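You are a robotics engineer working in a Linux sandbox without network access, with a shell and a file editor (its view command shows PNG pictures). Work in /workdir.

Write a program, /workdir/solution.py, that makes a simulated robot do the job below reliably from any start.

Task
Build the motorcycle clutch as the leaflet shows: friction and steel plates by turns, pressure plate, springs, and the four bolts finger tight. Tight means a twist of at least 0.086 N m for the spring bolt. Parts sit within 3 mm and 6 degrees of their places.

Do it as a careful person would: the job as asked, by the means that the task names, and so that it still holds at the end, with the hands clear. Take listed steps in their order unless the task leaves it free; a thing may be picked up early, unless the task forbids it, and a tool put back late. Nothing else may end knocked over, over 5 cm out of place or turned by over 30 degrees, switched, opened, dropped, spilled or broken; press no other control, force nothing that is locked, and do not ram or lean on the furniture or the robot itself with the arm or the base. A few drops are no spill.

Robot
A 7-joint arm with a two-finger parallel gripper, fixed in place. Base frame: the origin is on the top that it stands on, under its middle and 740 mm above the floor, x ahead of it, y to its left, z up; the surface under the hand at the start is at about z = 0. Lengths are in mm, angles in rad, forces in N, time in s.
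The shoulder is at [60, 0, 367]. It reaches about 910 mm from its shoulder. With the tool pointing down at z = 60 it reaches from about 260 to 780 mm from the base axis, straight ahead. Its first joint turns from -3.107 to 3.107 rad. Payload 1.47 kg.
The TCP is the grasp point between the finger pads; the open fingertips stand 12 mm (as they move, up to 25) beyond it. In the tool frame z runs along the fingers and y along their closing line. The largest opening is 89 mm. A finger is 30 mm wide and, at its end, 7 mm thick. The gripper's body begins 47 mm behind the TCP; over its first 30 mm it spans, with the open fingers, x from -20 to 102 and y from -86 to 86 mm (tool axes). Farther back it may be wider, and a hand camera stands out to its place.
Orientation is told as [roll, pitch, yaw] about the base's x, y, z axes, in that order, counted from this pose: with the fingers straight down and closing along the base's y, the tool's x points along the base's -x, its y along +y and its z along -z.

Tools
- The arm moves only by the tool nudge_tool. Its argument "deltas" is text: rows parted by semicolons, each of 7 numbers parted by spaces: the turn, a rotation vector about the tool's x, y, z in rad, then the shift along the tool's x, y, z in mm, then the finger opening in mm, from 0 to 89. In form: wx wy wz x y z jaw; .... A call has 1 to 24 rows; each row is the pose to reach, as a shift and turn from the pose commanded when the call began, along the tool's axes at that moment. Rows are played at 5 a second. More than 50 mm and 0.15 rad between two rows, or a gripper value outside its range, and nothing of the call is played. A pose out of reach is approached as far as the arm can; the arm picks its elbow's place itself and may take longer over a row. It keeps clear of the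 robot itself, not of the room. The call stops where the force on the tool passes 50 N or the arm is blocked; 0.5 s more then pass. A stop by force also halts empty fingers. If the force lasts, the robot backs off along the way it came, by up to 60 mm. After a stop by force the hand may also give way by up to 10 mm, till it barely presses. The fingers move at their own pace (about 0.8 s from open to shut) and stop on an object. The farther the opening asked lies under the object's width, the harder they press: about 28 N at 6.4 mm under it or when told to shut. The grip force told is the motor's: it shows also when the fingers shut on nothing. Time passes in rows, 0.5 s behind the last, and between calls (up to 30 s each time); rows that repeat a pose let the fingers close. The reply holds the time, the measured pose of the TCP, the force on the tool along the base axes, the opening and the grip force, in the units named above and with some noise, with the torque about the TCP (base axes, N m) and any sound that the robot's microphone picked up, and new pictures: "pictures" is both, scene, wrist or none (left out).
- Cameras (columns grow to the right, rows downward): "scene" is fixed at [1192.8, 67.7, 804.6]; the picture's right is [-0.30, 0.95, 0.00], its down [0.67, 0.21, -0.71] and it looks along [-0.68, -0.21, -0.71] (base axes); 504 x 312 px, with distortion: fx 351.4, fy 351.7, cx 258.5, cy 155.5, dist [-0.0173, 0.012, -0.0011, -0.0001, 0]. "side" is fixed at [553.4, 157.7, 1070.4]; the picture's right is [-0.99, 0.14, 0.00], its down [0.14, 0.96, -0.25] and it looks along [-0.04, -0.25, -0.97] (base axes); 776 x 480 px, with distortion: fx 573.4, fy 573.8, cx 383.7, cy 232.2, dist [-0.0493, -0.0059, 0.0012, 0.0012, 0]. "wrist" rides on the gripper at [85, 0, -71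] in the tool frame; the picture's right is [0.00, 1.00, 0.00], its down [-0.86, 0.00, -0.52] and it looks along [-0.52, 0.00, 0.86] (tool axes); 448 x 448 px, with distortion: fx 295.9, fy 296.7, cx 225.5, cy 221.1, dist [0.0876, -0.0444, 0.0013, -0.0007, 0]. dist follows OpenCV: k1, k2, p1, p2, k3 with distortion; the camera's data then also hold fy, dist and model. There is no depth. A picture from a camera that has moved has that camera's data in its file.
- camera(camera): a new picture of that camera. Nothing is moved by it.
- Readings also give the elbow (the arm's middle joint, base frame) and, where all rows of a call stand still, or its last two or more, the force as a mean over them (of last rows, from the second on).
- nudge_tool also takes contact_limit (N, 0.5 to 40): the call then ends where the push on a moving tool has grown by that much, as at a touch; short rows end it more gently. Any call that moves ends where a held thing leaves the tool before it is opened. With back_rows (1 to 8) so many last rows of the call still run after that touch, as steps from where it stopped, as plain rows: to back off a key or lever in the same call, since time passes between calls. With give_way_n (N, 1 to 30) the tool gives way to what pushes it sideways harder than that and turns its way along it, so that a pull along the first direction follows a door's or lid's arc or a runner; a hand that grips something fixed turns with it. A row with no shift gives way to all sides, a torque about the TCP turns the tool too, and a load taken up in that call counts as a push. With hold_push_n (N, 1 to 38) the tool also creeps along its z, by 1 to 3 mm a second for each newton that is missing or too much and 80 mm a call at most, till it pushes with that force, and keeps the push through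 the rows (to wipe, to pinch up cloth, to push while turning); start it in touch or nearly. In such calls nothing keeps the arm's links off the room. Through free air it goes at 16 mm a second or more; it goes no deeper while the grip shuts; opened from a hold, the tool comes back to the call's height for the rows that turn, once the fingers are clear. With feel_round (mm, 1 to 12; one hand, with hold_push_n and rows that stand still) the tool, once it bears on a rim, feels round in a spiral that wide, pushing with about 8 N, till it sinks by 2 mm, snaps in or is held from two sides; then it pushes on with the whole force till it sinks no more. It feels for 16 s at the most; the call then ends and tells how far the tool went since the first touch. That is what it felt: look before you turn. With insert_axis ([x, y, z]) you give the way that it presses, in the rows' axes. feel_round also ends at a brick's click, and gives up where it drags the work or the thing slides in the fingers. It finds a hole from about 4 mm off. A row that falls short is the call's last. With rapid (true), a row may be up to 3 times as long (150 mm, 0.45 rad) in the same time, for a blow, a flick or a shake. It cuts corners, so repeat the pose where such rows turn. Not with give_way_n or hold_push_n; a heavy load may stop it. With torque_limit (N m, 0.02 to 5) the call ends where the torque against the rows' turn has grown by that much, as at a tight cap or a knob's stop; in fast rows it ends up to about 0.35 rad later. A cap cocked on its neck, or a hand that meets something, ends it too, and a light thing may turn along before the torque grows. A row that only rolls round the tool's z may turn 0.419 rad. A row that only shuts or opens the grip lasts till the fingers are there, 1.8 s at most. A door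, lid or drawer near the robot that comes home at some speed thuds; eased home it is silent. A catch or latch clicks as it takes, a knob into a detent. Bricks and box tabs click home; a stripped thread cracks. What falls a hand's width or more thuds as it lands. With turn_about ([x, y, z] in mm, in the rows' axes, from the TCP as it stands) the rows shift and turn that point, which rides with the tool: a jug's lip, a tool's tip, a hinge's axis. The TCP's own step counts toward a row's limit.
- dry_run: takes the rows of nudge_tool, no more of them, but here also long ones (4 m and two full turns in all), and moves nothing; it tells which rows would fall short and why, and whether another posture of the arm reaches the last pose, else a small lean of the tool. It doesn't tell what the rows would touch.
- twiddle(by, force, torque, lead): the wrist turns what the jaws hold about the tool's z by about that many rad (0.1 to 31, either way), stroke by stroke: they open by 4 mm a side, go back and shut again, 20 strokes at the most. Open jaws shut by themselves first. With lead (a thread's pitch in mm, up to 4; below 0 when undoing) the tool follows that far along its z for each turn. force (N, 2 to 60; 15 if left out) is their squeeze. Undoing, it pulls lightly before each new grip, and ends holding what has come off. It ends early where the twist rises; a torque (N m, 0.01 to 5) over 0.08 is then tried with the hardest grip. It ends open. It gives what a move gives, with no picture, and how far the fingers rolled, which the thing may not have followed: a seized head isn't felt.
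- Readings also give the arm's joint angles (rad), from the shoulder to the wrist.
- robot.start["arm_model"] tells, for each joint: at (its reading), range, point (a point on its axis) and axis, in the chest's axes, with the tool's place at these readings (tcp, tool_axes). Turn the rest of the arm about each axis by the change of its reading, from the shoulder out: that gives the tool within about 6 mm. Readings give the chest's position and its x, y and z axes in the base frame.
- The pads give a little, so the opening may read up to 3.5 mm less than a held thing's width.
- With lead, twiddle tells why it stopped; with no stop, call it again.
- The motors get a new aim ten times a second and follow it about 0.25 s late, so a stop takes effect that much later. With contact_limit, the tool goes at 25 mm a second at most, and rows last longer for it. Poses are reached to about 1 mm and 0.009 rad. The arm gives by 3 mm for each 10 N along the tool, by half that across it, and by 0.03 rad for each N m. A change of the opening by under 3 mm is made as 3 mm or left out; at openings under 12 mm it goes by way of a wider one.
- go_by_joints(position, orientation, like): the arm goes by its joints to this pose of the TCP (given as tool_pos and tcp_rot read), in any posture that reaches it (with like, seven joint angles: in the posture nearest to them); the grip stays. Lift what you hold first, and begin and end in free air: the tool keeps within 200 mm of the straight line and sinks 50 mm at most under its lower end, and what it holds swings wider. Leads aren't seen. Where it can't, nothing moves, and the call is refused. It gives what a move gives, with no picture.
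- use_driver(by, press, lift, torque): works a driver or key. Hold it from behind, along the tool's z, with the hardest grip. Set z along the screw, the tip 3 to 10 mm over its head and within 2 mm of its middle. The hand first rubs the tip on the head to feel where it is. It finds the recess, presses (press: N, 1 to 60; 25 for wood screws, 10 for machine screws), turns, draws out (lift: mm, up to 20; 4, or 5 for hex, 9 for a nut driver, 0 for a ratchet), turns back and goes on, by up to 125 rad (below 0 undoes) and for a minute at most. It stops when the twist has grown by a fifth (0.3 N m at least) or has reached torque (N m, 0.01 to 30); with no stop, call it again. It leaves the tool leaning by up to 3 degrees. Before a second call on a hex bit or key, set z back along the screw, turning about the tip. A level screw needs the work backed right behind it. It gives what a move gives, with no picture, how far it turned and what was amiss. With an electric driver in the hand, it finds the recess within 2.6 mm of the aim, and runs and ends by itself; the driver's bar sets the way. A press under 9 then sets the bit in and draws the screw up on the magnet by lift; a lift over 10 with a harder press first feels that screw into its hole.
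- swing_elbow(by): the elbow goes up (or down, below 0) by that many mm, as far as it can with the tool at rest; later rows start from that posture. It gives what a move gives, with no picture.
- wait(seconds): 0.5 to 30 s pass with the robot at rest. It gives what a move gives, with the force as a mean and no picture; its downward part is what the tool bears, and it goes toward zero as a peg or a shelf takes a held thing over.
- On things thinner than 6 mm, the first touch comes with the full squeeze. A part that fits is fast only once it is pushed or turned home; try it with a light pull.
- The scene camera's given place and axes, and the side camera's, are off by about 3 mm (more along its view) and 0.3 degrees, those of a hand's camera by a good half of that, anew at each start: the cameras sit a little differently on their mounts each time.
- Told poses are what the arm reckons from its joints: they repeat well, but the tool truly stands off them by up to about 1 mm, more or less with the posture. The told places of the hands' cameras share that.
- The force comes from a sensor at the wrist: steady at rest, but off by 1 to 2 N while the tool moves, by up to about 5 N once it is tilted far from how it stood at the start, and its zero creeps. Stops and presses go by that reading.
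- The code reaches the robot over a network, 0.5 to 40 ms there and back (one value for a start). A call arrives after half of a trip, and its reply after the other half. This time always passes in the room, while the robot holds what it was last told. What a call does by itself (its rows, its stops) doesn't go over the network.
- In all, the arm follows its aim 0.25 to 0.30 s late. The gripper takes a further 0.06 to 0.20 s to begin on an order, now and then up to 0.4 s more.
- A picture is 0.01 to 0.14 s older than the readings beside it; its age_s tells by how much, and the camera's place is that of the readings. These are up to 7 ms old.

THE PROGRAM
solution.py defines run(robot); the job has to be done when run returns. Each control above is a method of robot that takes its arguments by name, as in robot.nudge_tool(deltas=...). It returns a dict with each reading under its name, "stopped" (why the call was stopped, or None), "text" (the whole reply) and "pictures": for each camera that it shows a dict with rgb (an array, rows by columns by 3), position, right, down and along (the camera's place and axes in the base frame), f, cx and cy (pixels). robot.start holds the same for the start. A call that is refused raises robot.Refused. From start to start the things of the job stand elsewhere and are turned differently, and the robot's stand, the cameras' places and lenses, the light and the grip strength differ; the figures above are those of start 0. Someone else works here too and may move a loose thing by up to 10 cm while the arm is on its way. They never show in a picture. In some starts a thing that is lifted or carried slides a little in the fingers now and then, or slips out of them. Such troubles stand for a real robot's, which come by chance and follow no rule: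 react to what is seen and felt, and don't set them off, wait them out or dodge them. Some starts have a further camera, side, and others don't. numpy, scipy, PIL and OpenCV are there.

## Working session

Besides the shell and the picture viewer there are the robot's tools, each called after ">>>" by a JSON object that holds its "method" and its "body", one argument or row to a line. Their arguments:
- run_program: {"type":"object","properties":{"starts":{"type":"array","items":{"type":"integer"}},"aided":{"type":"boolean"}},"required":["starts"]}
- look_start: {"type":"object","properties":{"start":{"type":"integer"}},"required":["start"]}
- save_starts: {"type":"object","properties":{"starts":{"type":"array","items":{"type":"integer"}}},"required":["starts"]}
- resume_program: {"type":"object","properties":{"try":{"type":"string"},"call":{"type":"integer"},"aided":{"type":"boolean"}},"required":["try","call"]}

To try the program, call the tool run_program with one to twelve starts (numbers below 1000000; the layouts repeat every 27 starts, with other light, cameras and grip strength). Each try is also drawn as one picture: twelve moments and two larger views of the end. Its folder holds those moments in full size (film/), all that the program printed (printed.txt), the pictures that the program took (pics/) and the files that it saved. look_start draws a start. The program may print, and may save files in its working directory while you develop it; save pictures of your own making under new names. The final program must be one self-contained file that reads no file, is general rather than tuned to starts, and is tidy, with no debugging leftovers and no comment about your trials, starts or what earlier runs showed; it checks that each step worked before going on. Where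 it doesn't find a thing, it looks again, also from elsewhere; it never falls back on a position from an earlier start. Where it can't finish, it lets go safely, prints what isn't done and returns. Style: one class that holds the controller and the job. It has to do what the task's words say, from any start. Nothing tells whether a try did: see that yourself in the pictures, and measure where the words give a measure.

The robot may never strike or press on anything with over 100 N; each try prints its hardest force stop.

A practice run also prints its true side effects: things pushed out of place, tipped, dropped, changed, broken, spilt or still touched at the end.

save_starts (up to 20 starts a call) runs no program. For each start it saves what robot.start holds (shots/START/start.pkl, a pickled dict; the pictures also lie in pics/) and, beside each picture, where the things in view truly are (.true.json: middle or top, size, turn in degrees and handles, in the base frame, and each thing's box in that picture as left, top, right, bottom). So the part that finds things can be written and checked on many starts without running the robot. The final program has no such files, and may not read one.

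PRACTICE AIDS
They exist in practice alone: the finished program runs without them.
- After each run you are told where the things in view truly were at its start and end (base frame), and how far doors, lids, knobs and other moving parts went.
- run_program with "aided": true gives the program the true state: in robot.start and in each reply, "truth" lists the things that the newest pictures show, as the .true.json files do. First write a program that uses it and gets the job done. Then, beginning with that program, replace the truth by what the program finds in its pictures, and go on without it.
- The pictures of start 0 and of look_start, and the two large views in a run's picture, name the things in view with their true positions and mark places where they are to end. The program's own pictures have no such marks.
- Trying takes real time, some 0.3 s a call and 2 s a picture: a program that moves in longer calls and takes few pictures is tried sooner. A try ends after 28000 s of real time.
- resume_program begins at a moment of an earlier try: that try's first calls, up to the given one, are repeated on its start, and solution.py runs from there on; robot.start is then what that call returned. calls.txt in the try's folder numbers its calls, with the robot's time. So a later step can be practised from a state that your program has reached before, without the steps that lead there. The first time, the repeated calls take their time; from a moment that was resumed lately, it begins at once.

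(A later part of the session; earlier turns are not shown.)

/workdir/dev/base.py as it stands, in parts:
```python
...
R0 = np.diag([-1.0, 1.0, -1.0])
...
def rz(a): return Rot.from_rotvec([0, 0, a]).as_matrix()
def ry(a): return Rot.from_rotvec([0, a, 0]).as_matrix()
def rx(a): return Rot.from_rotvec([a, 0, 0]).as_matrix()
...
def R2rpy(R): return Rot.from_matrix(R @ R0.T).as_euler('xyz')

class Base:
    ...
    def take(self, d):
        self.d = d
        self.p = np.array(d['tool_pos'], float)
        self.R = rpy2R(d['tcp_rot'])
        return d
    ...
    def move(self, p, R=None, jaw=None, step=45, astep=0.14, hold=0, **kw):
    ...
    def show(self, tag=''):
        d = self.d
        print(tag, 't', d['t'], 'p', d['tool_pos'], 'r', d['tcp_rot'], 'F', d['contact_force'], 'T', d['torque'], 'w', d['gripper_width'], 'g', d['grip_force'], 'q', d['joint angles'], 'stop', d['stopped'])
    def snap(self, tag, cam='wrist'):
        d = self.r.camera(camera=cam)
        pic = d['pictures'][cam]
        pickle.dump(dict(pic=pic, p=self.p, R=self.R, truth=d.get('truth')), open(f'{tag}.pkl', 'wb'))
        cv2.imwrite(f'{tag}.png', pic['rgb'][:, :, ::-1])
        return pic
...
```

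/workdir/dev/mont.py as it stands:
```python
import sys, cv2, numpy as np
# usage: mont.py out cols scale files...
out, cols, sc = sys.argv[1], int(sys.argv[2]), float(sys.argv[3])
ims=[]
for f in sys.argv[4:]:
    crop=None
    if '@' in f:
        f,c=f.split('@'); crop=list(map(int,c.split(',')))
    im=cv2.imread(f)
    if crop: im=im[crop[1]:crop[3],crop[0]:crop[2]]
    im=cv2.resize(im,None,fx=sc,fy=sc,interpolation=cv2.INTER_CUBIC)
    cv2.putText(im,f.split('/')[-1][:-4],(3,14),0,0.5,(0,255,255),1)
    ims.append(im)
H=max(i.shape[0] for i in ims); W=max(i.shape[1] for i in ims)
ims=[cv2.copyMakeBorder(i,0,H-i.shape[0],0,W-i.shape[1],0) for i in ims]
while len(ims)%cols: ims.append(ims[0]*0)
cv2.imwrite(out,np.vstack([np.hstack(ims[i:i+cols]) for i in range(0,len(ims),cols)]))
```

View /workdir/v/m.png

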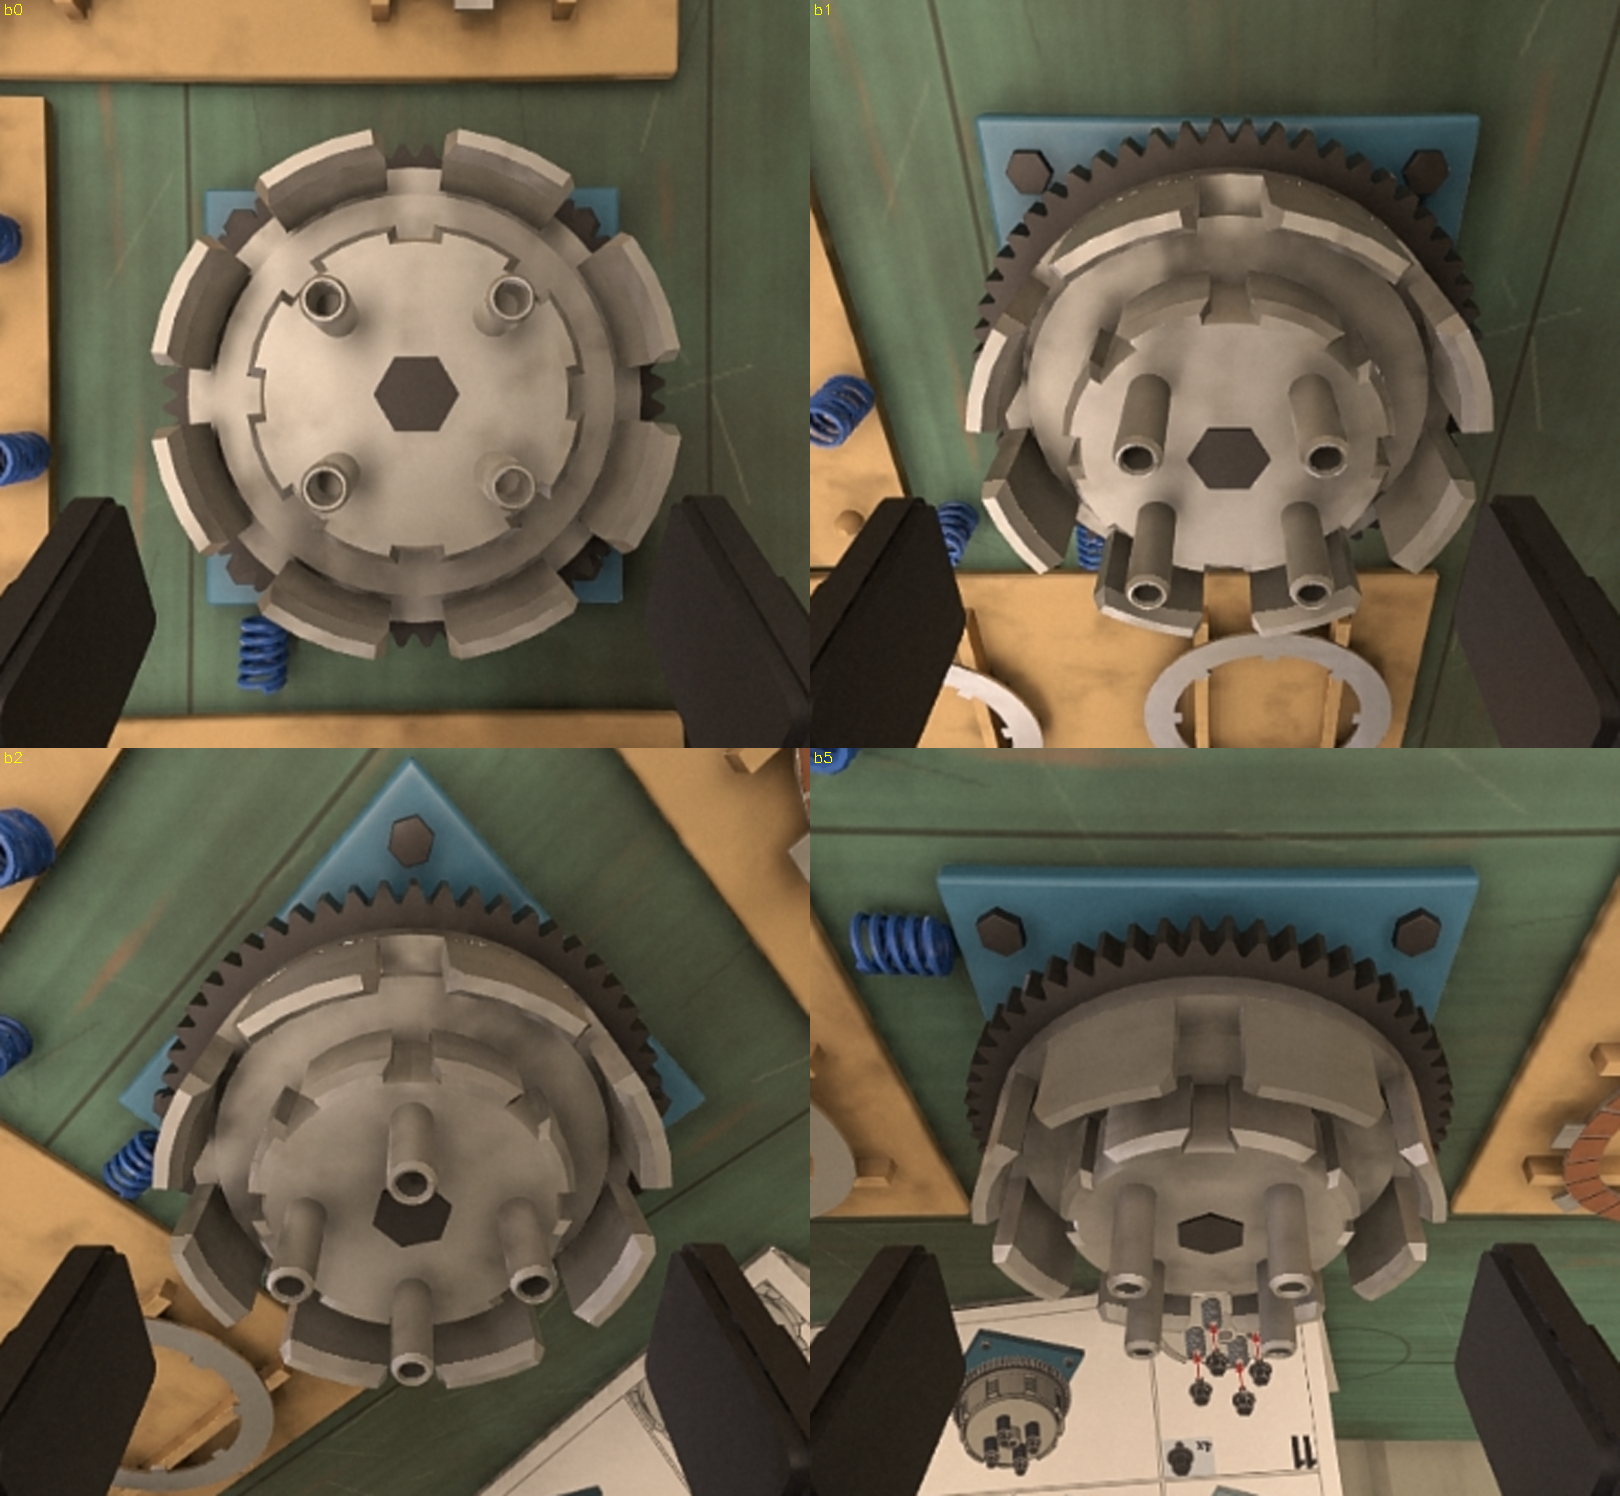

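View /workdir/v/m2.png

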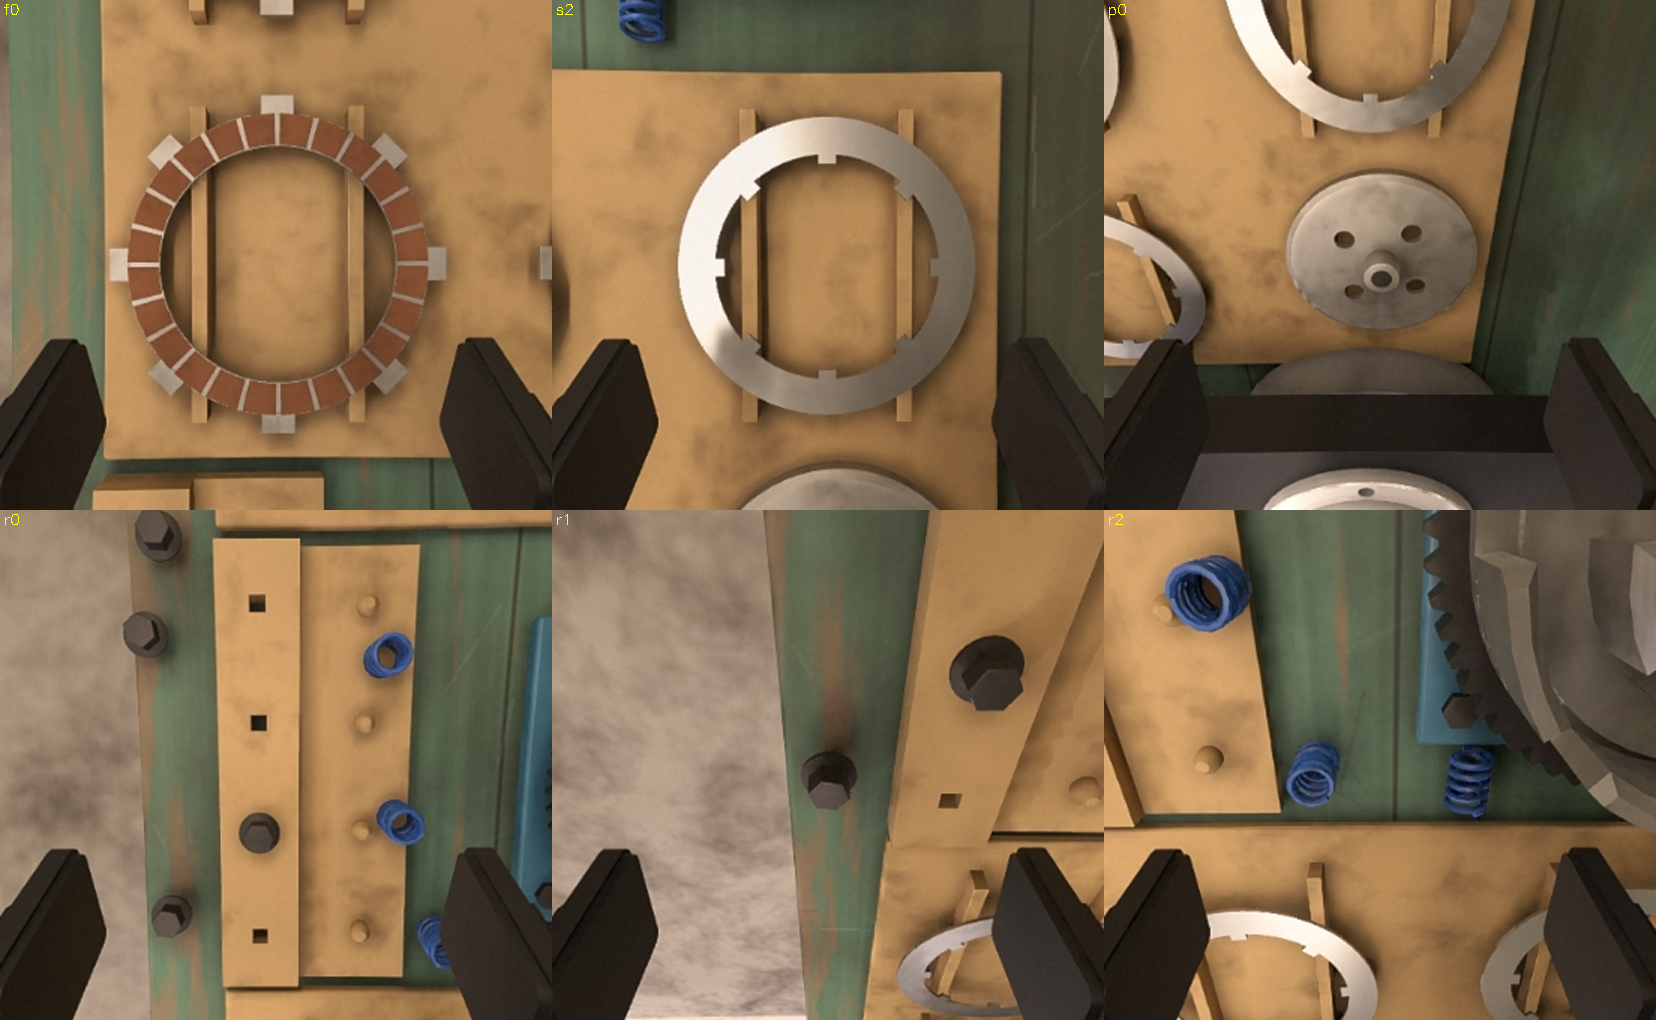

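```bash
cd /workdir; cat > dev/cam.py <<'EOF'
import numpy as np, cv2, pickle
class Cam:
    def __init__(s, pic):
        s.pic=pic; s.rgb=pic['rgb']; s.c=np.array(pic['position'],float)
        M=np.array([pic['right'],pic['down'],pic['along']],float)
        u,_,v=np.linalg.svd(M); s.M=u@v
        s.K=np.array([[pic['f'],0,pic['cx']],[0,pic.get('fy',pic['f']),pic['cy']],[0,0,1.]])
        s.dist=np.array(pic.get('dist',np.zeros(5)),float)
    def proj(s,P):
        q=(np.asarray(P,float)-s.c)@s.M.T
        x=q[...,0]/q[...,2]; y=q[...,1]/q[...,2]; r2=x*x+y*y
        k1,k2,p1,p2,k3=s.dist
        g=1+r2*(k1+r2*(k2+r2*k3))
        xd=x*g+2*p1*x*y+p2*(r2+2*x*x); yd=y*g+p1*(r2+2*y*y)+2*p2*x*y
        return np.stack([s.K[0,0]*xd+s.K[0,2],s.K[1,1]*yd+s.K[1,2]],-1)
    def ray(s,uv):
        n=cv2.undistortPoints(np.array(uv,float).reshape(-1,1,2),s.K,s.dist).reshape(-1,2)
        d=np.c_[n,np.ones(len(n))]@s.M
        return d/np.linalg.norm(d,axis=1,keepdims=True)
    def onz(s,uv,z):
        d=s.ray(uv); return s.c+d*((z-s.c[2])/d[:,2:3])
    def ortho(s,c,half,z,res=0.25):
        g=np.arange(-half,half,res)+res/2
        X,Y=np.meshgrid(c[0]+g,c[1]-g)
        uv=s.proj(np.stack([X,Y,np.full_like(X,z)],-1)).astype(np.float32)
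        return cv2.remap(s.rgb,uv[...,0],uv[...,1],cv2.INTER_CUBIC)
def load(f): return Cam(pickle.load(open(f,'rb'))['pic'])
def tri(obs):
    A=np.zeros((3,3)); b=np.zeros(3)
    for c,uv in obs:
        d=c.ray([uv])[0]; P=np.eye(3)-np.outer(d,d); A+=P; b+=P@c.c
    X=np.linalg.solve(A,b)
    return X,[np.linalg.norm(c.proj(X)-uv).round(1) for c,uv in obs]
EOF
python3 - <<'EOF'
import sys; sys.path.insert(0,'dev')
from cam import *
np.set_printoptions(precision=1,suppress=True)
R='runs/004_start3/'
b0,b1,b2,b5=[load(R+f'b{i}.pkl') for i in (0,1,2,5)]
def m(c,u,v):
    ox,oy={id(b0):(0,0),id(b1):(810,0),id(b2):(0,748),id(b5):(810,748)}[id(c)]
    return c,np.array([40+(u-ox+.5)/2.2-.5,40+(v-oy+.5)/2.2-.5])
print('post',tri([m(b0,323,298),m(b1,1137,457),m(b2,412,1183),m(b5,1293,1287)]))
print('post',tri([m(b0,513,298),m(b1,1325,457),m(b2,531,1284),m(b5,1279,1351)]))
print('post',tri([m(b0,323,487),m(b1,1148,594),m(b2,290,1284),m(b5,1128,1287)]))
print('post',tri([m(b0,514,486),m(b1,1310,594),m(b2,411,1369),m(b5,1140,1351)]))
print('nut',tri([m(b0,416,393),m(b1,1229,459),m(b5,1210,1232)]))
print('wall top outer corner',tri([m(b0,373,129),m(b1,1181,214)]),tri([m(b0,459,129),m(b1,1281,214)]))
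print('wall top outer corner',tri([m(b0,152,354),m(b1,967,432),m(b5,1262,1105)]))
print('wall top outer corner',tri([m(b0,679,352),m(b1,1493,430)]))
print('hub top groove',tri([m(b0,391,242),m(b1,1201,322)]),tri([m(b0,442,242),m(b1,1258,322)]))
print('slot floor outer',tri([m(b0,388,168),m(b1,1198,175)]))
print('blue',tri([m(b0,205,189),m(b1,977,117),m(b2,411,758),m(b5,1478,872)]))
f0=load(R+'f0.pkl'); s2=load(R+'s2.pkl')
ims=[b0.ortho([511,20],70,60,.2),f0.ortho([695,157],70,19,.2),s2.ortho([325,-3],70,18,.2),load(R+'p0.pkl').ortho([189,-8],70,11,.2)]
for im in ims:
    for k in range(0,700,50):
        im[k,::4]=(0,255,255); im[::4,k]=(0,255,255)
cv2.imwrite('v/m.png',np.vstack([np.hstack(ims[:2]),np.hstack(ims[2:])])[:,:,::-1])
EOF
```

```text
post (array([529.8,  36.9,  95.5]), [np.float64(5.5), np.float64(2.2), np.float64(2.2), np.float64(4.8)])
post (array([529.4,  -1.6,  95.1]), [np.float64(6.2), np.float64(2.4), np.float64(3.4), np.float64(4.1)])
post (array([491.3,  37. ,  95.2]), [np.float64(5.2), np.float64(1.6), np.float64(1.1), np.float64(4.6)])
post (array([490.9,  -1.5,  95. ]), [np.float64(6.0), np.float64(1.1), np.float64(1.5), np.float64(4.2)])
nut (array([510.6,  17.4,  69. ]), [np.float64(4.6), np.float64(0.7), np.float64(4.5)])
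wall top outer corner (array([574.4,  27.3,  76. ]), [np.float64(0.1), np.float64(0.1)]) (array([574.4,   7.6,  75.8]), [np.float64(0.7), np.float64(0.8)])
wall top outer corner (array([521.4,  78.5,  75.4]), [np.float64(2.5), np.float64(3.6), np.float64(6.3)])
wall top outer corner (array([522.4, -45.1,  72.5]), [np.float64(0.2), np.float64(0.2)])
hub top groove (array([549.6,  23.6,  71. ]), [np.float64(0.4), np.float64(0.4)]) (array([549.6,  11.2,  70.9]), [np.float64(0.2), np.float64(0.2)])
slot floor outer (array([575.5,  24.7,  47.8]), [np.float64(0.0), np.float64(0.1)])
blue (array([579.9,  87.1,   4.6]), [np.float64(5.1), np.float64(1.7), np.float64(2.4), np.float64(5.9)])
```

View /workdir/v/m.png

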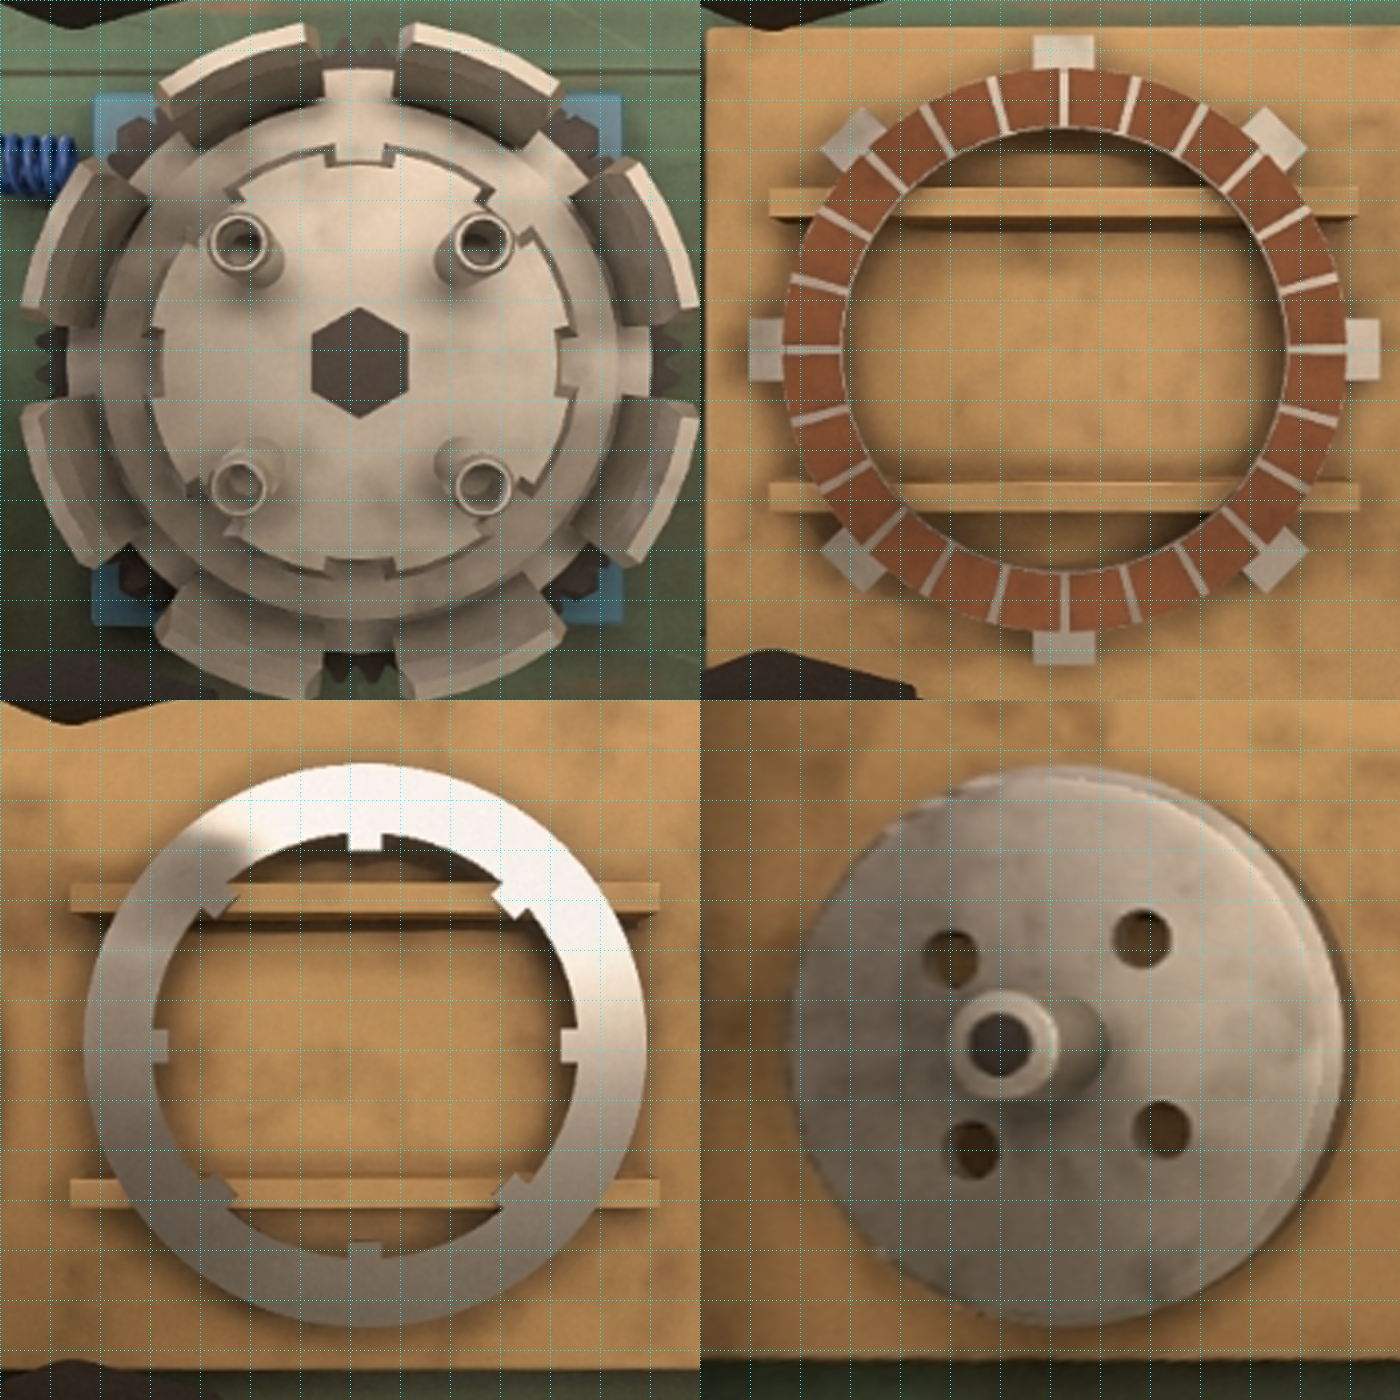

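```bash
cd /workdir; cat >> dev/base.py <<'EOF'

class Kin:
    def __init__(s, start):
        m = start['arm_model']
        s.at = np.array(m['at']); s.rng = np.array(m['range'])
        o = np.array(start['chest position'], float)
        s.pt = np.array(m['point']) + o
        s.ax = np.array(m['axis']); s.ax /= np.linalg.norm(s.ax, axis=1, keepdims=True)
        s.p0 = np.array(m['tcp']) + o
        u, _, v = np.linalg.svd(np.array(m['tool_axes']).T); s.R0 = u @ v
    def fk(s, q):
        R = np.eye(3); t = np.zeros(3); pts = []; axs = []
        Rs = Rot.from_rotvec(s.ax * (np.array(q) - s.at)[:, None]).as_matrix()
        for i in range(7):
            pts.append(R @ s.pt[i] + t); axs.append(R @ s.ax[i])
            t = t + R @ (s.pt[i] - Rs[i] @ s.pt[i]); R = R @ Rs[i]
        return R @ s.p0 + t, R @ s.R0, np.array(pts), np.array(axs)
    def ik(s, p, R):
        p = np.array(p, float)
        az = np.arctan2(p[1], p[0] - 60)
        yaw = np.arctan2(-R[1, 0], -R[0, 0])
        q = np.array([az, 0.4, 0, 2.0, 0, 0.74, (az - yaw) % (2 * np.pi) - np.pi])
        lo, hi = s.rng[:, 0] + 0.06, s.rng[:, 1] - 0.06
        lo[3] = 0.42
        q = np.clip(q, lo, hi)
        for it in range(150):
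            a, B, pts, axs = s.fk(q)
            e = np.r_[(p - a) / 300, Rot.from_matrix(R @ B.T).as_rotvec()]
            J = np.vstack([np.cross(axs, a - pts).T / 300, axs.T])
            w = np.array([0, 0, 1, 0, 1, 0, 0]) * (3e-3 if it < 60 else 1e-6)
            free = np.ones(7, bool)
            for _ in range(2):
                Jf = J * free
                dq = np.linalg.solve(Jf.T @ Jf + np.diag(w + 2e-3), Jf.T @ e - w * q * free)
                free &= ~((q + dq < lo) & (q <= lo + 1e-9) | (q + dq > hi) & (q >= hi - 1e-9))
            q = np.clip(q + dq * min(1, 0.3 / (np.abs(dq).max() + 1e-12)), lo, hi)
        return q, np.linalg.norm(e) * 300

def jump(b, p, R):
    q, e = b.kin.ik(p, R)
    d = b.take(b.r.go_by_joints(position=[float(v) for v in p], orientation=[float(v) for v in R2rpy(R)], like=[float(v) for v in q]))
    print('  ik', q.round(2), round(e, 1))
    return d
def tool(yaw, lean=0, roll=0): return rz(yaw) @ ry(lean) @ rx(roll) @ R0
EOF
python3 - <<'EOF'
import sys; sys.path.insert(0,'dev')
from base import *
from cam import *
np.set_printoptions(precision=2,suppress=True)
st=pickle.load(open('shots/3/start.pkl','rb'))
k=Kin(st)
print(k.fk([0,0,0,np.pi,0,0,0])[2], k.fk([0,0,0,np.pi,0,0,0])[0])
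print(k.fk([-0.363, -0.002, 0.354, 2.957, 0.033, 0.185, -0.038])[0], k.fk([0.033, 0.967, 0.302, 1.314, -0.318, 0.906, 0.407])[0])
for r in (170,185,200,230,260,300,500,740,780,800,820,840,860,880,900):
    out=[]
    for th in range(-30,55,1):
        q,e=k.ik([r,0,30],tool(np.pi,np.radians(th)))
        if e<0.5: out.append(th)
    print(r,out[:1],out[-1:], k.ik([r,0,30],tool(np.pi,np.radians(out[0] if r>500 else out[-1])))[0] if out else '')
p0=load('runs/004_start3/p0.pkl')
print(p0.onz([[40+(1380-1104)/1.5,40+452/1.5]],100), p0.onz([[40+(1380-1104)/1.5,40+395/1.5]],70))
sd=Cam(pickle.load(open('shots/0/start.pkl','rb'))['pictures']['side'])
print(sd.onz([[587,184],[636,374],[745,166]],100))
EOF
```

```text
[[ 60.     0.   367.  ]
 [ 60.     0.   367.  ]
 [ 59.97   0.   660.05]
 [112.48   0.02 660.05]
 [189.92   0.05 317.48]
 [189.92   0.05 317.48]
 [265.89   0.04 220.51]] [265.82   0.08  70.71]
[327.78  -3.47  91.22] [698.12 157.13  92.46]
170 [-30] [54] [ 1.67  1.84  0.44  2.85  1.37 -1.6   1.56]
185 [-30] [54] [ 1.65  1.84  0.37  2.87  1.3  -1.6   1.57]
200 [-30] [54] [ 1.63  1.84  0.3   2.89  1.23 -1.6   1.58]
230 [-30] [54] [-1.6   1.83 -0.15  2.91 -1.09 -1.6  -1.6 ]
260 [-30] [54] [-1.56  1.83  0.01  2.92 -0.93 -1.6  -1.6 ]
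300 [-30] [54] [-1.5   1.83  0.22  2.9  -0.73 -1.6  -1.58]
500 [-30] [54] [-0.    1.1  -0.    2.52 -0.   -1.42 -0.  ]
740 [-9] [54] [-0.    1.49 -0.    0.45 -0.    1.36 -0.  ]
780 [1] [54] [-0.    1.44 -0.    0.58 -0.    1.11 -0.  ]
800 [6] [54] [-0.    1.45 -0.    0.58 -0.    1.01 -0.  ]
820 [11] [54] [-0.    1.5  -0.    0.53 -0.    0.93 -0.  ]
840 [17] [54] [-0.    1.5  -0.    0.55 -0.    0.79 -0.  ]
860 [23] [54] [-0.    1.59 -0.    0.43 -0.    0.72 -0.  ]
880 [31] [54] [-0.    1.64  0.    0.42 -0.    0.54 -0.  ]
900 [45] [54] [-0.    1.72 -0.    0.42 -0.    0.21 -0.  ]
[[139.1   -6.75 100.  ]] [[144.24  -6.65  70.  ]]
[[ 141.66 -131.22  100.  ]
 [ 137.14  205.89  100.  ]
 [-160.56 -124.61  100.  ]]
```

```bash
cd /workdir; python3 - <<'EOF'
import sys; sys.path.insert(0,'dev')
from base import *
from cam import *
ims=[]
for s in (1,8,3,5,13,20):
    P=pickle.load(open(f'shots/{s}/start.pkl','rb'))['pictures']
    c=Cam(P['side']); im=c.rgb.copy()
    for (y0,y1,col) in ((-130,205,(255,0,0)),):
        q=c.proj([[140,y0,100],[140,y1,100],[-160,y1,100],[-160,y0,100]])
        cv2.polylines(im,[q.round().astype(np.int32)],True,col,1)
    cv2.putText(im,str(s),(5,25),0,0.8,(255,255,0),2)
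    ims.append(im)
cv2.imwrite('v/m.png',np.vstack([np.hstack(ims[i:i+2]) for i in (0,2,4)])[:,:,::-1])
EOF
```

```text
(no output)
```

View /workdir/v/m.png

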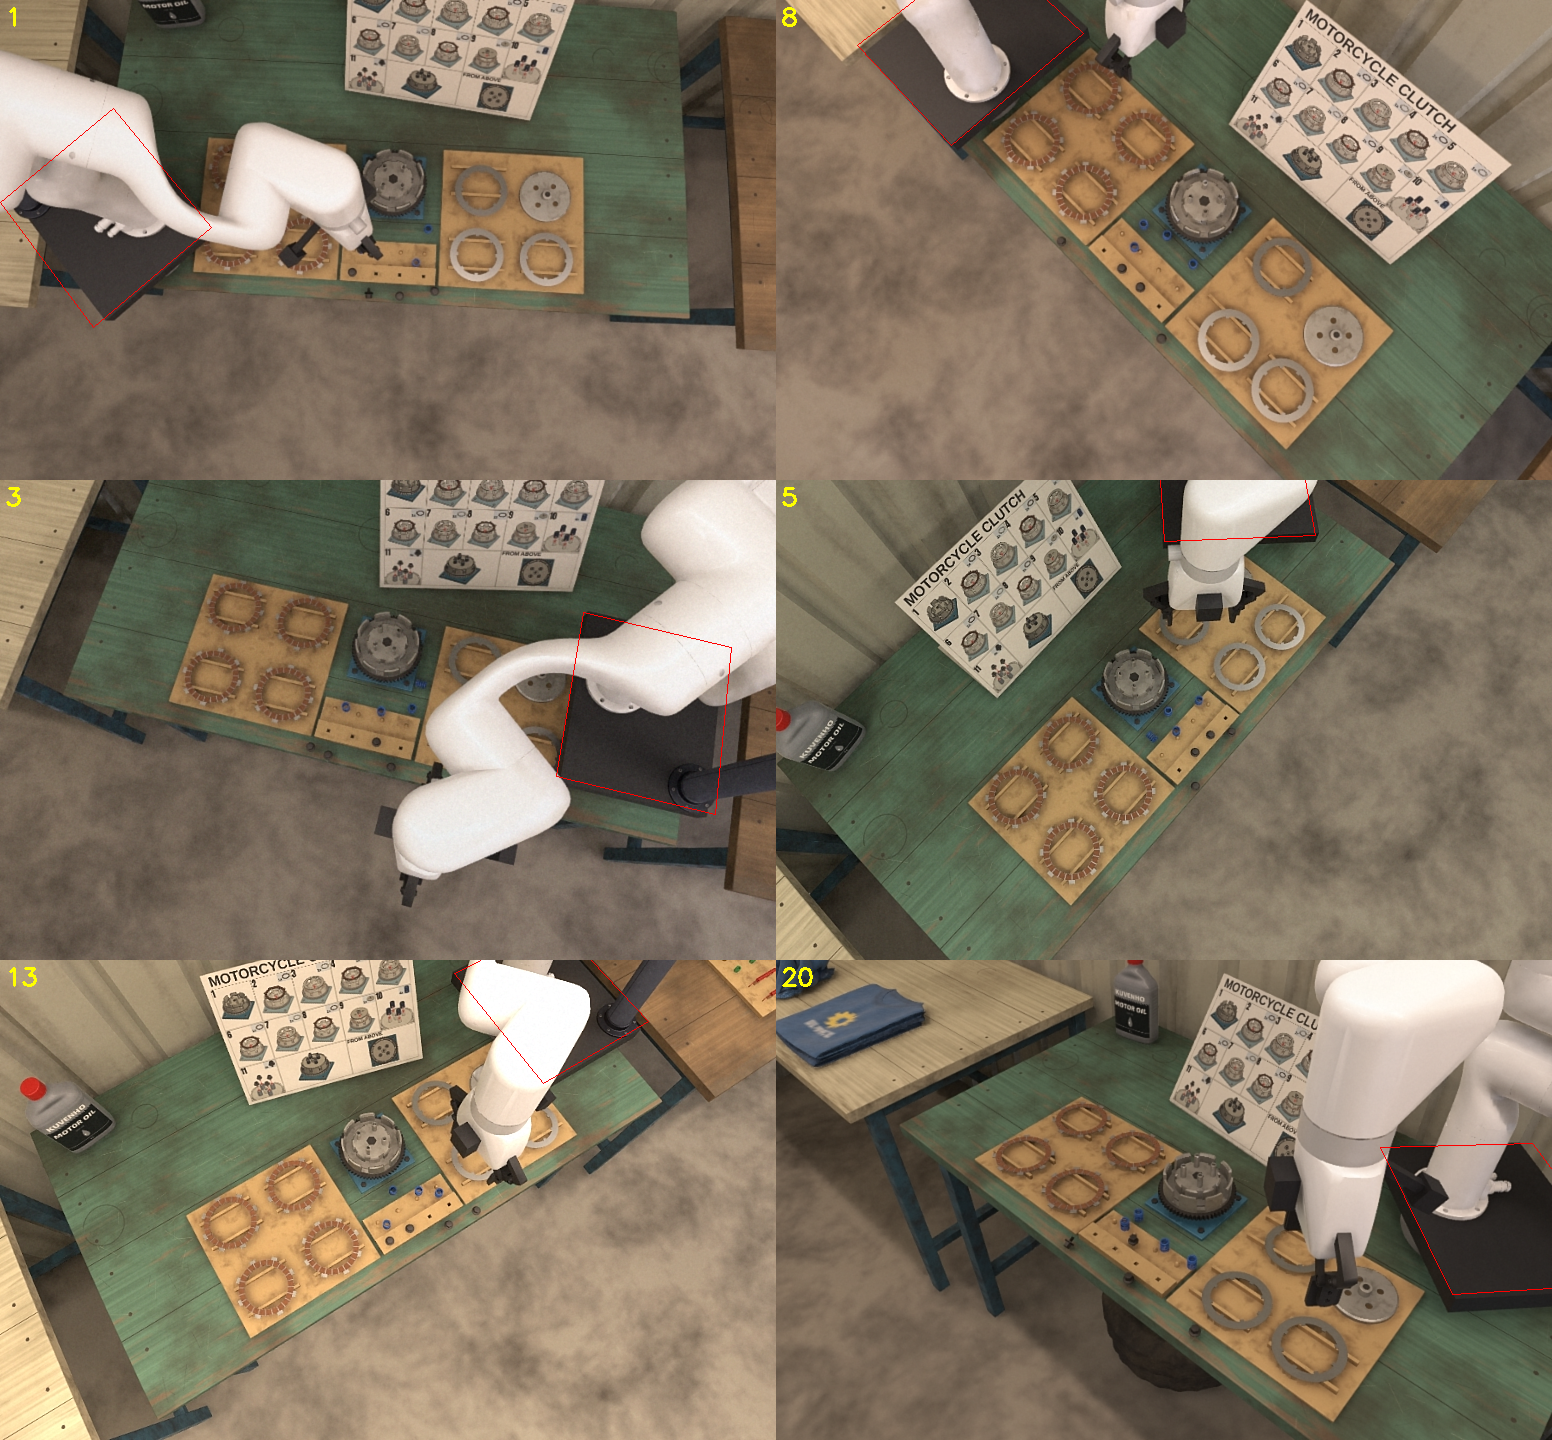

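```bash
cd /workdir; cat > dev/e3.py <<'EOF'
def run(robot):
    b = Base(robot); b.kin = Kin(robot.start)
    pi=np.pi
    jump(b,[690,-130,120],tool(pi)); b.show()
    for jaw in (89,70,50,30,12,0):
        b.move([690,-130,40],tool(pi),jaw=jaw,hold=4)
        b.snap(f'j{jaw}')
        b.move([690,-130,5],step=2,contact_limit=2); b.show(f'touch {jaw}')
        b.take(robot.wait(seconds=0.5)); b.show('   wait')
    b.move([690,-130,120])
    # inside grip
    C=np.array([695,157,0.])
    R=tool(pi/2+0)
    jump(b,C+[0,0,120],R); b.show()
    b.move(C+[0,0,50],R,jaw=55,hold=3); b.move(C+[0,0,50],R,hold=1)
    b.move(C+[0,0,31],R,step=5,contact_limit=4); b.show('down'); b.snap('i0')
    b.move(b.p,R,jaw=80,hold=5); b.show('open'); b.snap('i1')
    b.move(C+[0,0,80],R,step=10); b.show('up'); b.snap('i2'); print(b.d['text'])
    b.take(robot.wait(seconds=10)); b.snap('i3'); b.snap('i3s','side')
    b.move(C+[0,0,31],R,step=5,contact_limit=4); b.show('down'); 
    b.move(b.p,R,jaw=55,hold=5); b.show('release'); print(b.d['text'])
    b.move(C+[0,0,80],R,step=10); b.show('up'); b.snap('i4')
    # rim pinch
    C=np.array([695-50.4,-3,0.])
    b.move(C+[0,0,80],R,jaw=30)
    b.move(C+[0,0,50],R,hold=1)
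    b.move(C+[0,0,35],R,step=5,contact_limit=4); b.show('down'); b.snap('p0')
    b.move(b.p,R,jaw=0,hold=5); b.show('shut'); b.snap('p1')
    b.move(C+[0,0,80],R,step=10); b.show('up'); b.snap('p2'); print(b.d['text'])
    b.take(robot.wait(seconds=10)); b.snap('p3'); b.snap('p3s','side')
    b.move(C+[0,0,35],R,step=5,contact_limit=4); b.show('down'); 
    b.move(b.p,R,jaw=30,hold=5); b.show('release')
    b.move(C+[0,0,80],R,step=10); b.show('up'); b.snap('p4')
EOF
cat dev/base.py dev/e3.py > solution.py
```

```text
(no output)
```

>>> {"method": "run_program", "body": {
  "starts": [3],
  "aided": true
}}

```text
start 3: the program ran to its end; ended at 87 s after 57 calls; force stops 0; side effects: none; picture: runs/005_start3/film.png
truly, at the start (base frame, mm): friction plate middle [695.0, 157.0, 18.0], turned 180.0 degrees; steel plate middle [313.0, 158.0, 17.0], turned -176.0 degrees; friction plate middle [695.0, -3.0, 18.0], turned 180.0 degrees; steel plate middle [325.0, -3.0, 17.0], turned 180.0 degrees; friction plate middle [850.0, 157.0, 18.0], turned 180.0 degrees; steel plate middle [170.0, 157.0, 17.0], turned 180.0 degrees; friction plate middle [850.0, -3.0, 18.0], turned 180.0 degrees; pressure plate middle [189.0, -8.0, 18.0], turned -174.0 degrees; clutch spring middle [563.0, 154.0, 17.0], turned -59.0 degrees; clutch spring middle [491.0, 145.0, 17.0], turned -93.0 degrees; clutch spring middle [432.0, 123.0, 11.0], turned 49.0 degrees; clutch spring middle [426.0, 67.0, 8.0], turned -92.0 degrees; spring bolt middle [573.0, 257.0, 11.0], turned 99.0 degrees; spring bolt middle [612.0, 249.0, 11.0], turned 59.0 degrees; spring bolt middle [485.0, 209.0, 14.0], turned 180.0 degrees; spring bolt middle [445.0, 251.0, 11.0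], turned 50.0 degrees
truly, at the end (base frame, mm): friction plate middle [701.0, 157.0, 18.0], turned -180.0 degrees; steel plate middle [313.0, 158.0, 17.0], turned -176.0 degrees; friction plate middle [697.0, -3.0, 18.0], turned -180.0 degrees; steel plate middle [325.0, -3.0, 17.0], turned 180.0 degrees; friction plate middle [850.0, 157.0, 18.0], turned 180.0 degrees; steel plate middle [170.0, 157.0, 17.0], turned 180.0 degrees; friction plate middle [850.0, -3.0, 18.0], turned 180.0 degrees; pressure plate middle [189.0, -8.0, 18.0], turned -174.0 degrees; clutch spring middle [563.0, 154.0, 17.0], turned -59.0 degrees; clutch spring middle [491.0, 145.0, 17.0], turned -93.0 degrees; clutch spring middle [432.0, 123.0, 11.0], turned 49.0 degrees; clutch spring middle [426.0, 67.0, 8.0], turned -92.0 degrees; spring bolt middle [573.0, 257.0, 11.0], turned 99.0 degrees; spring bolt middle [612.0, 249.0, 11.0], turned 59.0 degrees; spring bolt middle [485.0, 209.0, 14.0], turned 180.0 degrees; spring bolt middle [445.0, 251.0, 11.0], turned 50.0 degrees
2, 0.0] w 79.9 g 0.0 q [0.265, 1.061, -0.031, 1.29, 0.037, 0.794, 1.796] stop None
release t 61.8 p [696.5, 157.4, 34.6] r [-0.007, 0.002, 1.576] F [-0.4, 0.1, 3.3] T [-0.01, 0.13, -0.01] w 55.1 g 0.5 q [0.265, 1.051, -0.031, 1.302, 0.035, 0.784, 1.791] stop None
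t: 61.8
tool_pos: [696.5, 157.4, 34.6]
tcp_rot: [-0.007, 0.002, 1.576]
contact_force: [-0.4, 0.1, 3.3]
mean force: [-0.27, 0.25, 2.66]
torque: [-0.01, 0.13, -0.01]
gripper_width: 55.1
grip_force: 0.5
joint angles: [0.265, 1.051, -0.031, 1.302, 0.035, 0.784, 1.791]
elbow: [331.0, 71.9, 467.1]
joints allow a turn about the tool's z of: [1.571, -5.236]
chest position: [0.0, 0.0, 367.0]
chest axes: [[1.0, 0.0, 0.0001], [0.0, 1.0, 0.0], [-0.0001, 0.0, 1.0]]
up t 63.5 p [693.9, 157.1, 76.9] r [-0.002, -0.004, 1.567] F [0.1, 0.1, 0.0] T [-0.01, 0.03, -0.01] w 54.8 g 0.0 q [0.267, 0.955, -0.035, 1.346, 0.042, 0.841, 1.792] stop None
down t 67.0 p [644.6, -2.1, 35.6] r [0.0, 0.003, 1.576] F [0.1, 0.4, 0.2] T [-0.07, 0.01, 0.0] w 29.7 g 0.0 q [0.033, 0.841, -0.038, 1.71, 0.044, 0.59, 1.538] stop None
shut t 68.8 p [644.2, -2.9, 35.7] r [-0.002, 0.0, 1.568] F [0.0, -0.1, 0.3] T [0.02, 0.04, 0.0] w 21.3 g 20.9 q [0.03, 0.838, -0.037, 1.714, 0.049, 0.588, 1.539] stop None
up t 70.4 p [644.6, -2.7, 80.3] r [-0.002, 0.002, 1.568] F [-0.2, 0.1, -0.4] T [-0.02, -0.02, -0.01] w 21.3 g 20.9 q [0.037, 0.738, -0.047, 1.738, 0.049, 0.665, 1.539] stop None
t: 70.4
tool_pos: [644.6, -2.7, 80.3]
tcp_rot: [-0.002, 0.002, 1.568]
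contact_force: [-0.2, 0.1, -0.4]
torque: [-0.02, -0.02, -0.01]
gripper_width: 21.3
grip_force: 20.9
joint angles: [0.037, 0.738, -0.047, 1.738, 0.049, 0.665, 1.539]
elbow: [295.8, 6.0, 548.1]
joints allow a turn about the tool's z of: [2.094, -5.236]
chest position: [0.0, 0.0, 367.0]
chest axes: [[1.0, 0.0, 0.0], [0.0, 1.0, 0.0], [0.0, 0.0, 1.0]]
down t 83.9 p [644.6, -3.0, 35.7] r [-0.002, 0.002, 1.568] F [0.1, 0.2, 0.2] T [-0.04, 0.0, 0.0] w 21.3 g 21.4 q [0.037, 0.84, -0.044, 1.712, 0.058, 0.588, 1.532] stop stopped in row 10: the force on the tool changed by as much as was asked; the commanded pose now lies on the row's line, as far along as the tool got
release t 85.7 p [644.6, -3.0, 35.7] r [0.005, -0.003, 1.576] F [-0.1, -0.1, 0.1] T [0.0, -0.01, -0.01] w 30.0 g 0.1 q [0.03, 0.843, -0.04, 1.703, 0.058, 0.602, 1.522] stop None
up t 87.4 p [644.4, -3.4, 79.7] r [0.0, -0.004, 1.567] F [-0.1, 0.0, 0.0] T [0.0, 0.0, -0.01] w 30.0 g 0.0 q [0.038, 0.74, -0.051, 1.737, 0.059, 0.667, 1.529] stop None
```

```bash
cd /workdir; R=runs/005_start3; grep -E "^(touch|   wait|down|open|up|release|shut)" $R/printed.txt | sed 's/q \[.*\] stop/stop/' | cut -c1-150; python3 dev/mont.py v/m.png 4 1.0 $R/j89.png $R/j50.png $R/j12.png $R/j0.png $R/i0.png $R/i1.png $R/i2.png $R/i3.png $R/p0.png $R/p1.png $R/p2.png $R/p3.png
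```

```text
touch 89 t 8.6 p [690.5, -129.9, 13.1] r [0.002, 0.004, -3.14] F [0.0, -0.2, 0.6] T [0.03, -0.02, 0.0] w 88.8 g 0.0 stop stopped in row 16: the force 
   wait t 9.7 p [690.3, -129.9, 13.1] r [0.004, 0.004, -3.142] F [0.2, 0.1, 0.6] T [0.0, 0.01, -0.01] w 88.8 g 0.0 stop None
touch 70 t 14.2 p [690.7, -130.3, 19.7] r [-0.002, -0.002, -3.142] F [-0.2, -0.1, 0.1] T [0.02, -0.03, 0.0] w 69.9 g 0.1 stop stopped in row 12: the f
   wait t 15.2 p [690.7, -130.3, 19.8] r [-0.004, -0.002, -3.142] F [-0.1, 0.1, 0.3] T [-0.02, -0.02, 0.0] w 69.9 g 0.2 stop None
touch 50 t 19.4 p [689.5, -130.1, 23.7] r [0.0, 0.005, -3.142] F [0.1, -0.1, 0.8] T [0.01, 0.02, 0.0] w 50.0 g 0.1 stop stopped in row 10: the force o
   wait t 20.4 p [689.5, -130.1, 23.8] r [0.0, 0.005, -3.142] F [0.3, -0.1, 0.6] T [0.01, 0.03, 0.0] w 50.0 g 0.0 stop None
touch 30 t 24.4 p [689.9, -129.4, 25.9] r [0.0, 0.002, -3.142] F [-0.1, 0.3, 0.7] T [-0.05, -0.01, 0.0] w 30.0 g 0.0 stop stopped in row 10: the force
   wait t 25.4 p [689.9, -129.4, 25.9] r [0.0, 0.003, -3.142] F [-0.2, 0.1, 0.4] T [-0.02, -0.02, 0.0] w 30.0 g 0.0 stop None
touch 12 t 29.4 p [690.3, -130.6, 26.0] r [0.003, -0.005, -3.142] F [-0.3, 0.3, 0.7] T [-0.03, 0.02, 0.0] w 11.9 g 0.1 stop stopped in row 9: the forc
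   wait t 30.4 p [690.4, -130.6, 26.0] r [0.003, -0.005, -3.142] F [-0.2, 0.2, 0.4] T [-0.02, -0.01, 0.0] w 11.9 g 0.1 stop None
touch 0 t 34.4 p [690.2, -129.7, 25.1] r [-0.003, -0.002, -3.142] F [0.0, 0.3, 0.6] T [-0.03, 0.01, 0.0] w 0.0 g 16.8 stop stopped in row 9: the force
   wait t 35.4 p [690.2, -129.7, 25.1] r [-0.003, -0.002, -3.142] F [0.0, 0.5, 0.4] T [-0.04, 0.0, 0.0] w 0.0 g 17.4 stop None
down t 43.5 p [695.1, 157.6, 30.6] r [-0.004, 0.005, 1.569] F [-0.1, 0.2, -0.1] T [-0.04, 0.0, 0.0] w 54.3 g 0.0 stop None
open t 45.3 p [695.3, 157.4, 30.9] r [-0.002, -0.007, 1.569] F [-0.3, 0.3, 0.7] T [0.01, -0.05, -0.01] w 80.5 g 0.1 stop None
up t 46.9 p [694.7, 156.4, 79.2] r [0.004, 0.002, 1.569] F [-0.1, -0.1, -0.5] T [0.02, -0.01, -0.01] w 79.9 g 0.1 stop None
down t 60.1 p [695.7, 157.4, 31.1] r [0.004, 0.002, 1.569] F [0.1, 0.1, 0.1] T [-0.01, 0.02, 0.0] w 79.9 g 0.0 stop None
release t 61.8 p [696.5, 157.4, 34.6] r [-0.007, 0.002, 1.576] F [-0.4, 0.1, 3.3] T [-0.01, 0.13, -0.01] w 55.1 g 0.5 stop None
up t 63.5 p [693.9, 157.1, 76.9] r [-0.002, -0.004, 1.567] F [0.1, 0.1, 0.0] T [-0.01, 0.03, -0.01] w 54.8 g 0.0 stop None
down t 67.0 p [644.6, -2.1, 35.6] r [0.0, 0.003, 1.576] F [0.1, 0.4, 0.2] T [-0.07, 0.01, 0.0] w 29.7 g 0.0 stop None
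shut t 68.8 p [644.2, -2.9, 35.7] r [-0.002, 0.0, 1.568] F [0.0, -0.1, 0.3] T [0.02, 0.04, 0.0] w 21.3 g 20.9 stop None
up t 70.4 p [644.6, -2.7, 80.3] r [-0.002, 0.002, 1.568] F [-0.2, 0.1, -0.4] T [-0.02, -0.02, -0.01] w 21.3 g 20.9 stop None
down t 83.9 p [644.6, -3.0, 35.7] r [-0.002, 0.002, 1.568] F [0.1, 0.2, 0.2] T [-0.04, 0.0, 0.0] w 21.3 g 21.4 stop stopped in row 10: the force on th
release t 85.7 p [644.6, -3.0, 35.7] r [0.005, -0.003, 1.576] F [-0.1, -0.1, 0.1] T [0.0, -0.01, -0.01] w 30.0 g 0.1 stop None
up t 87.4 p [644.4, -3.4, 79.7] r [0.0, -0.004, 1.567] F [-0.1, 0.0, 0.0] T [0.0, 0.0, -0.01] w 30.0 g 0.0 stop None
```

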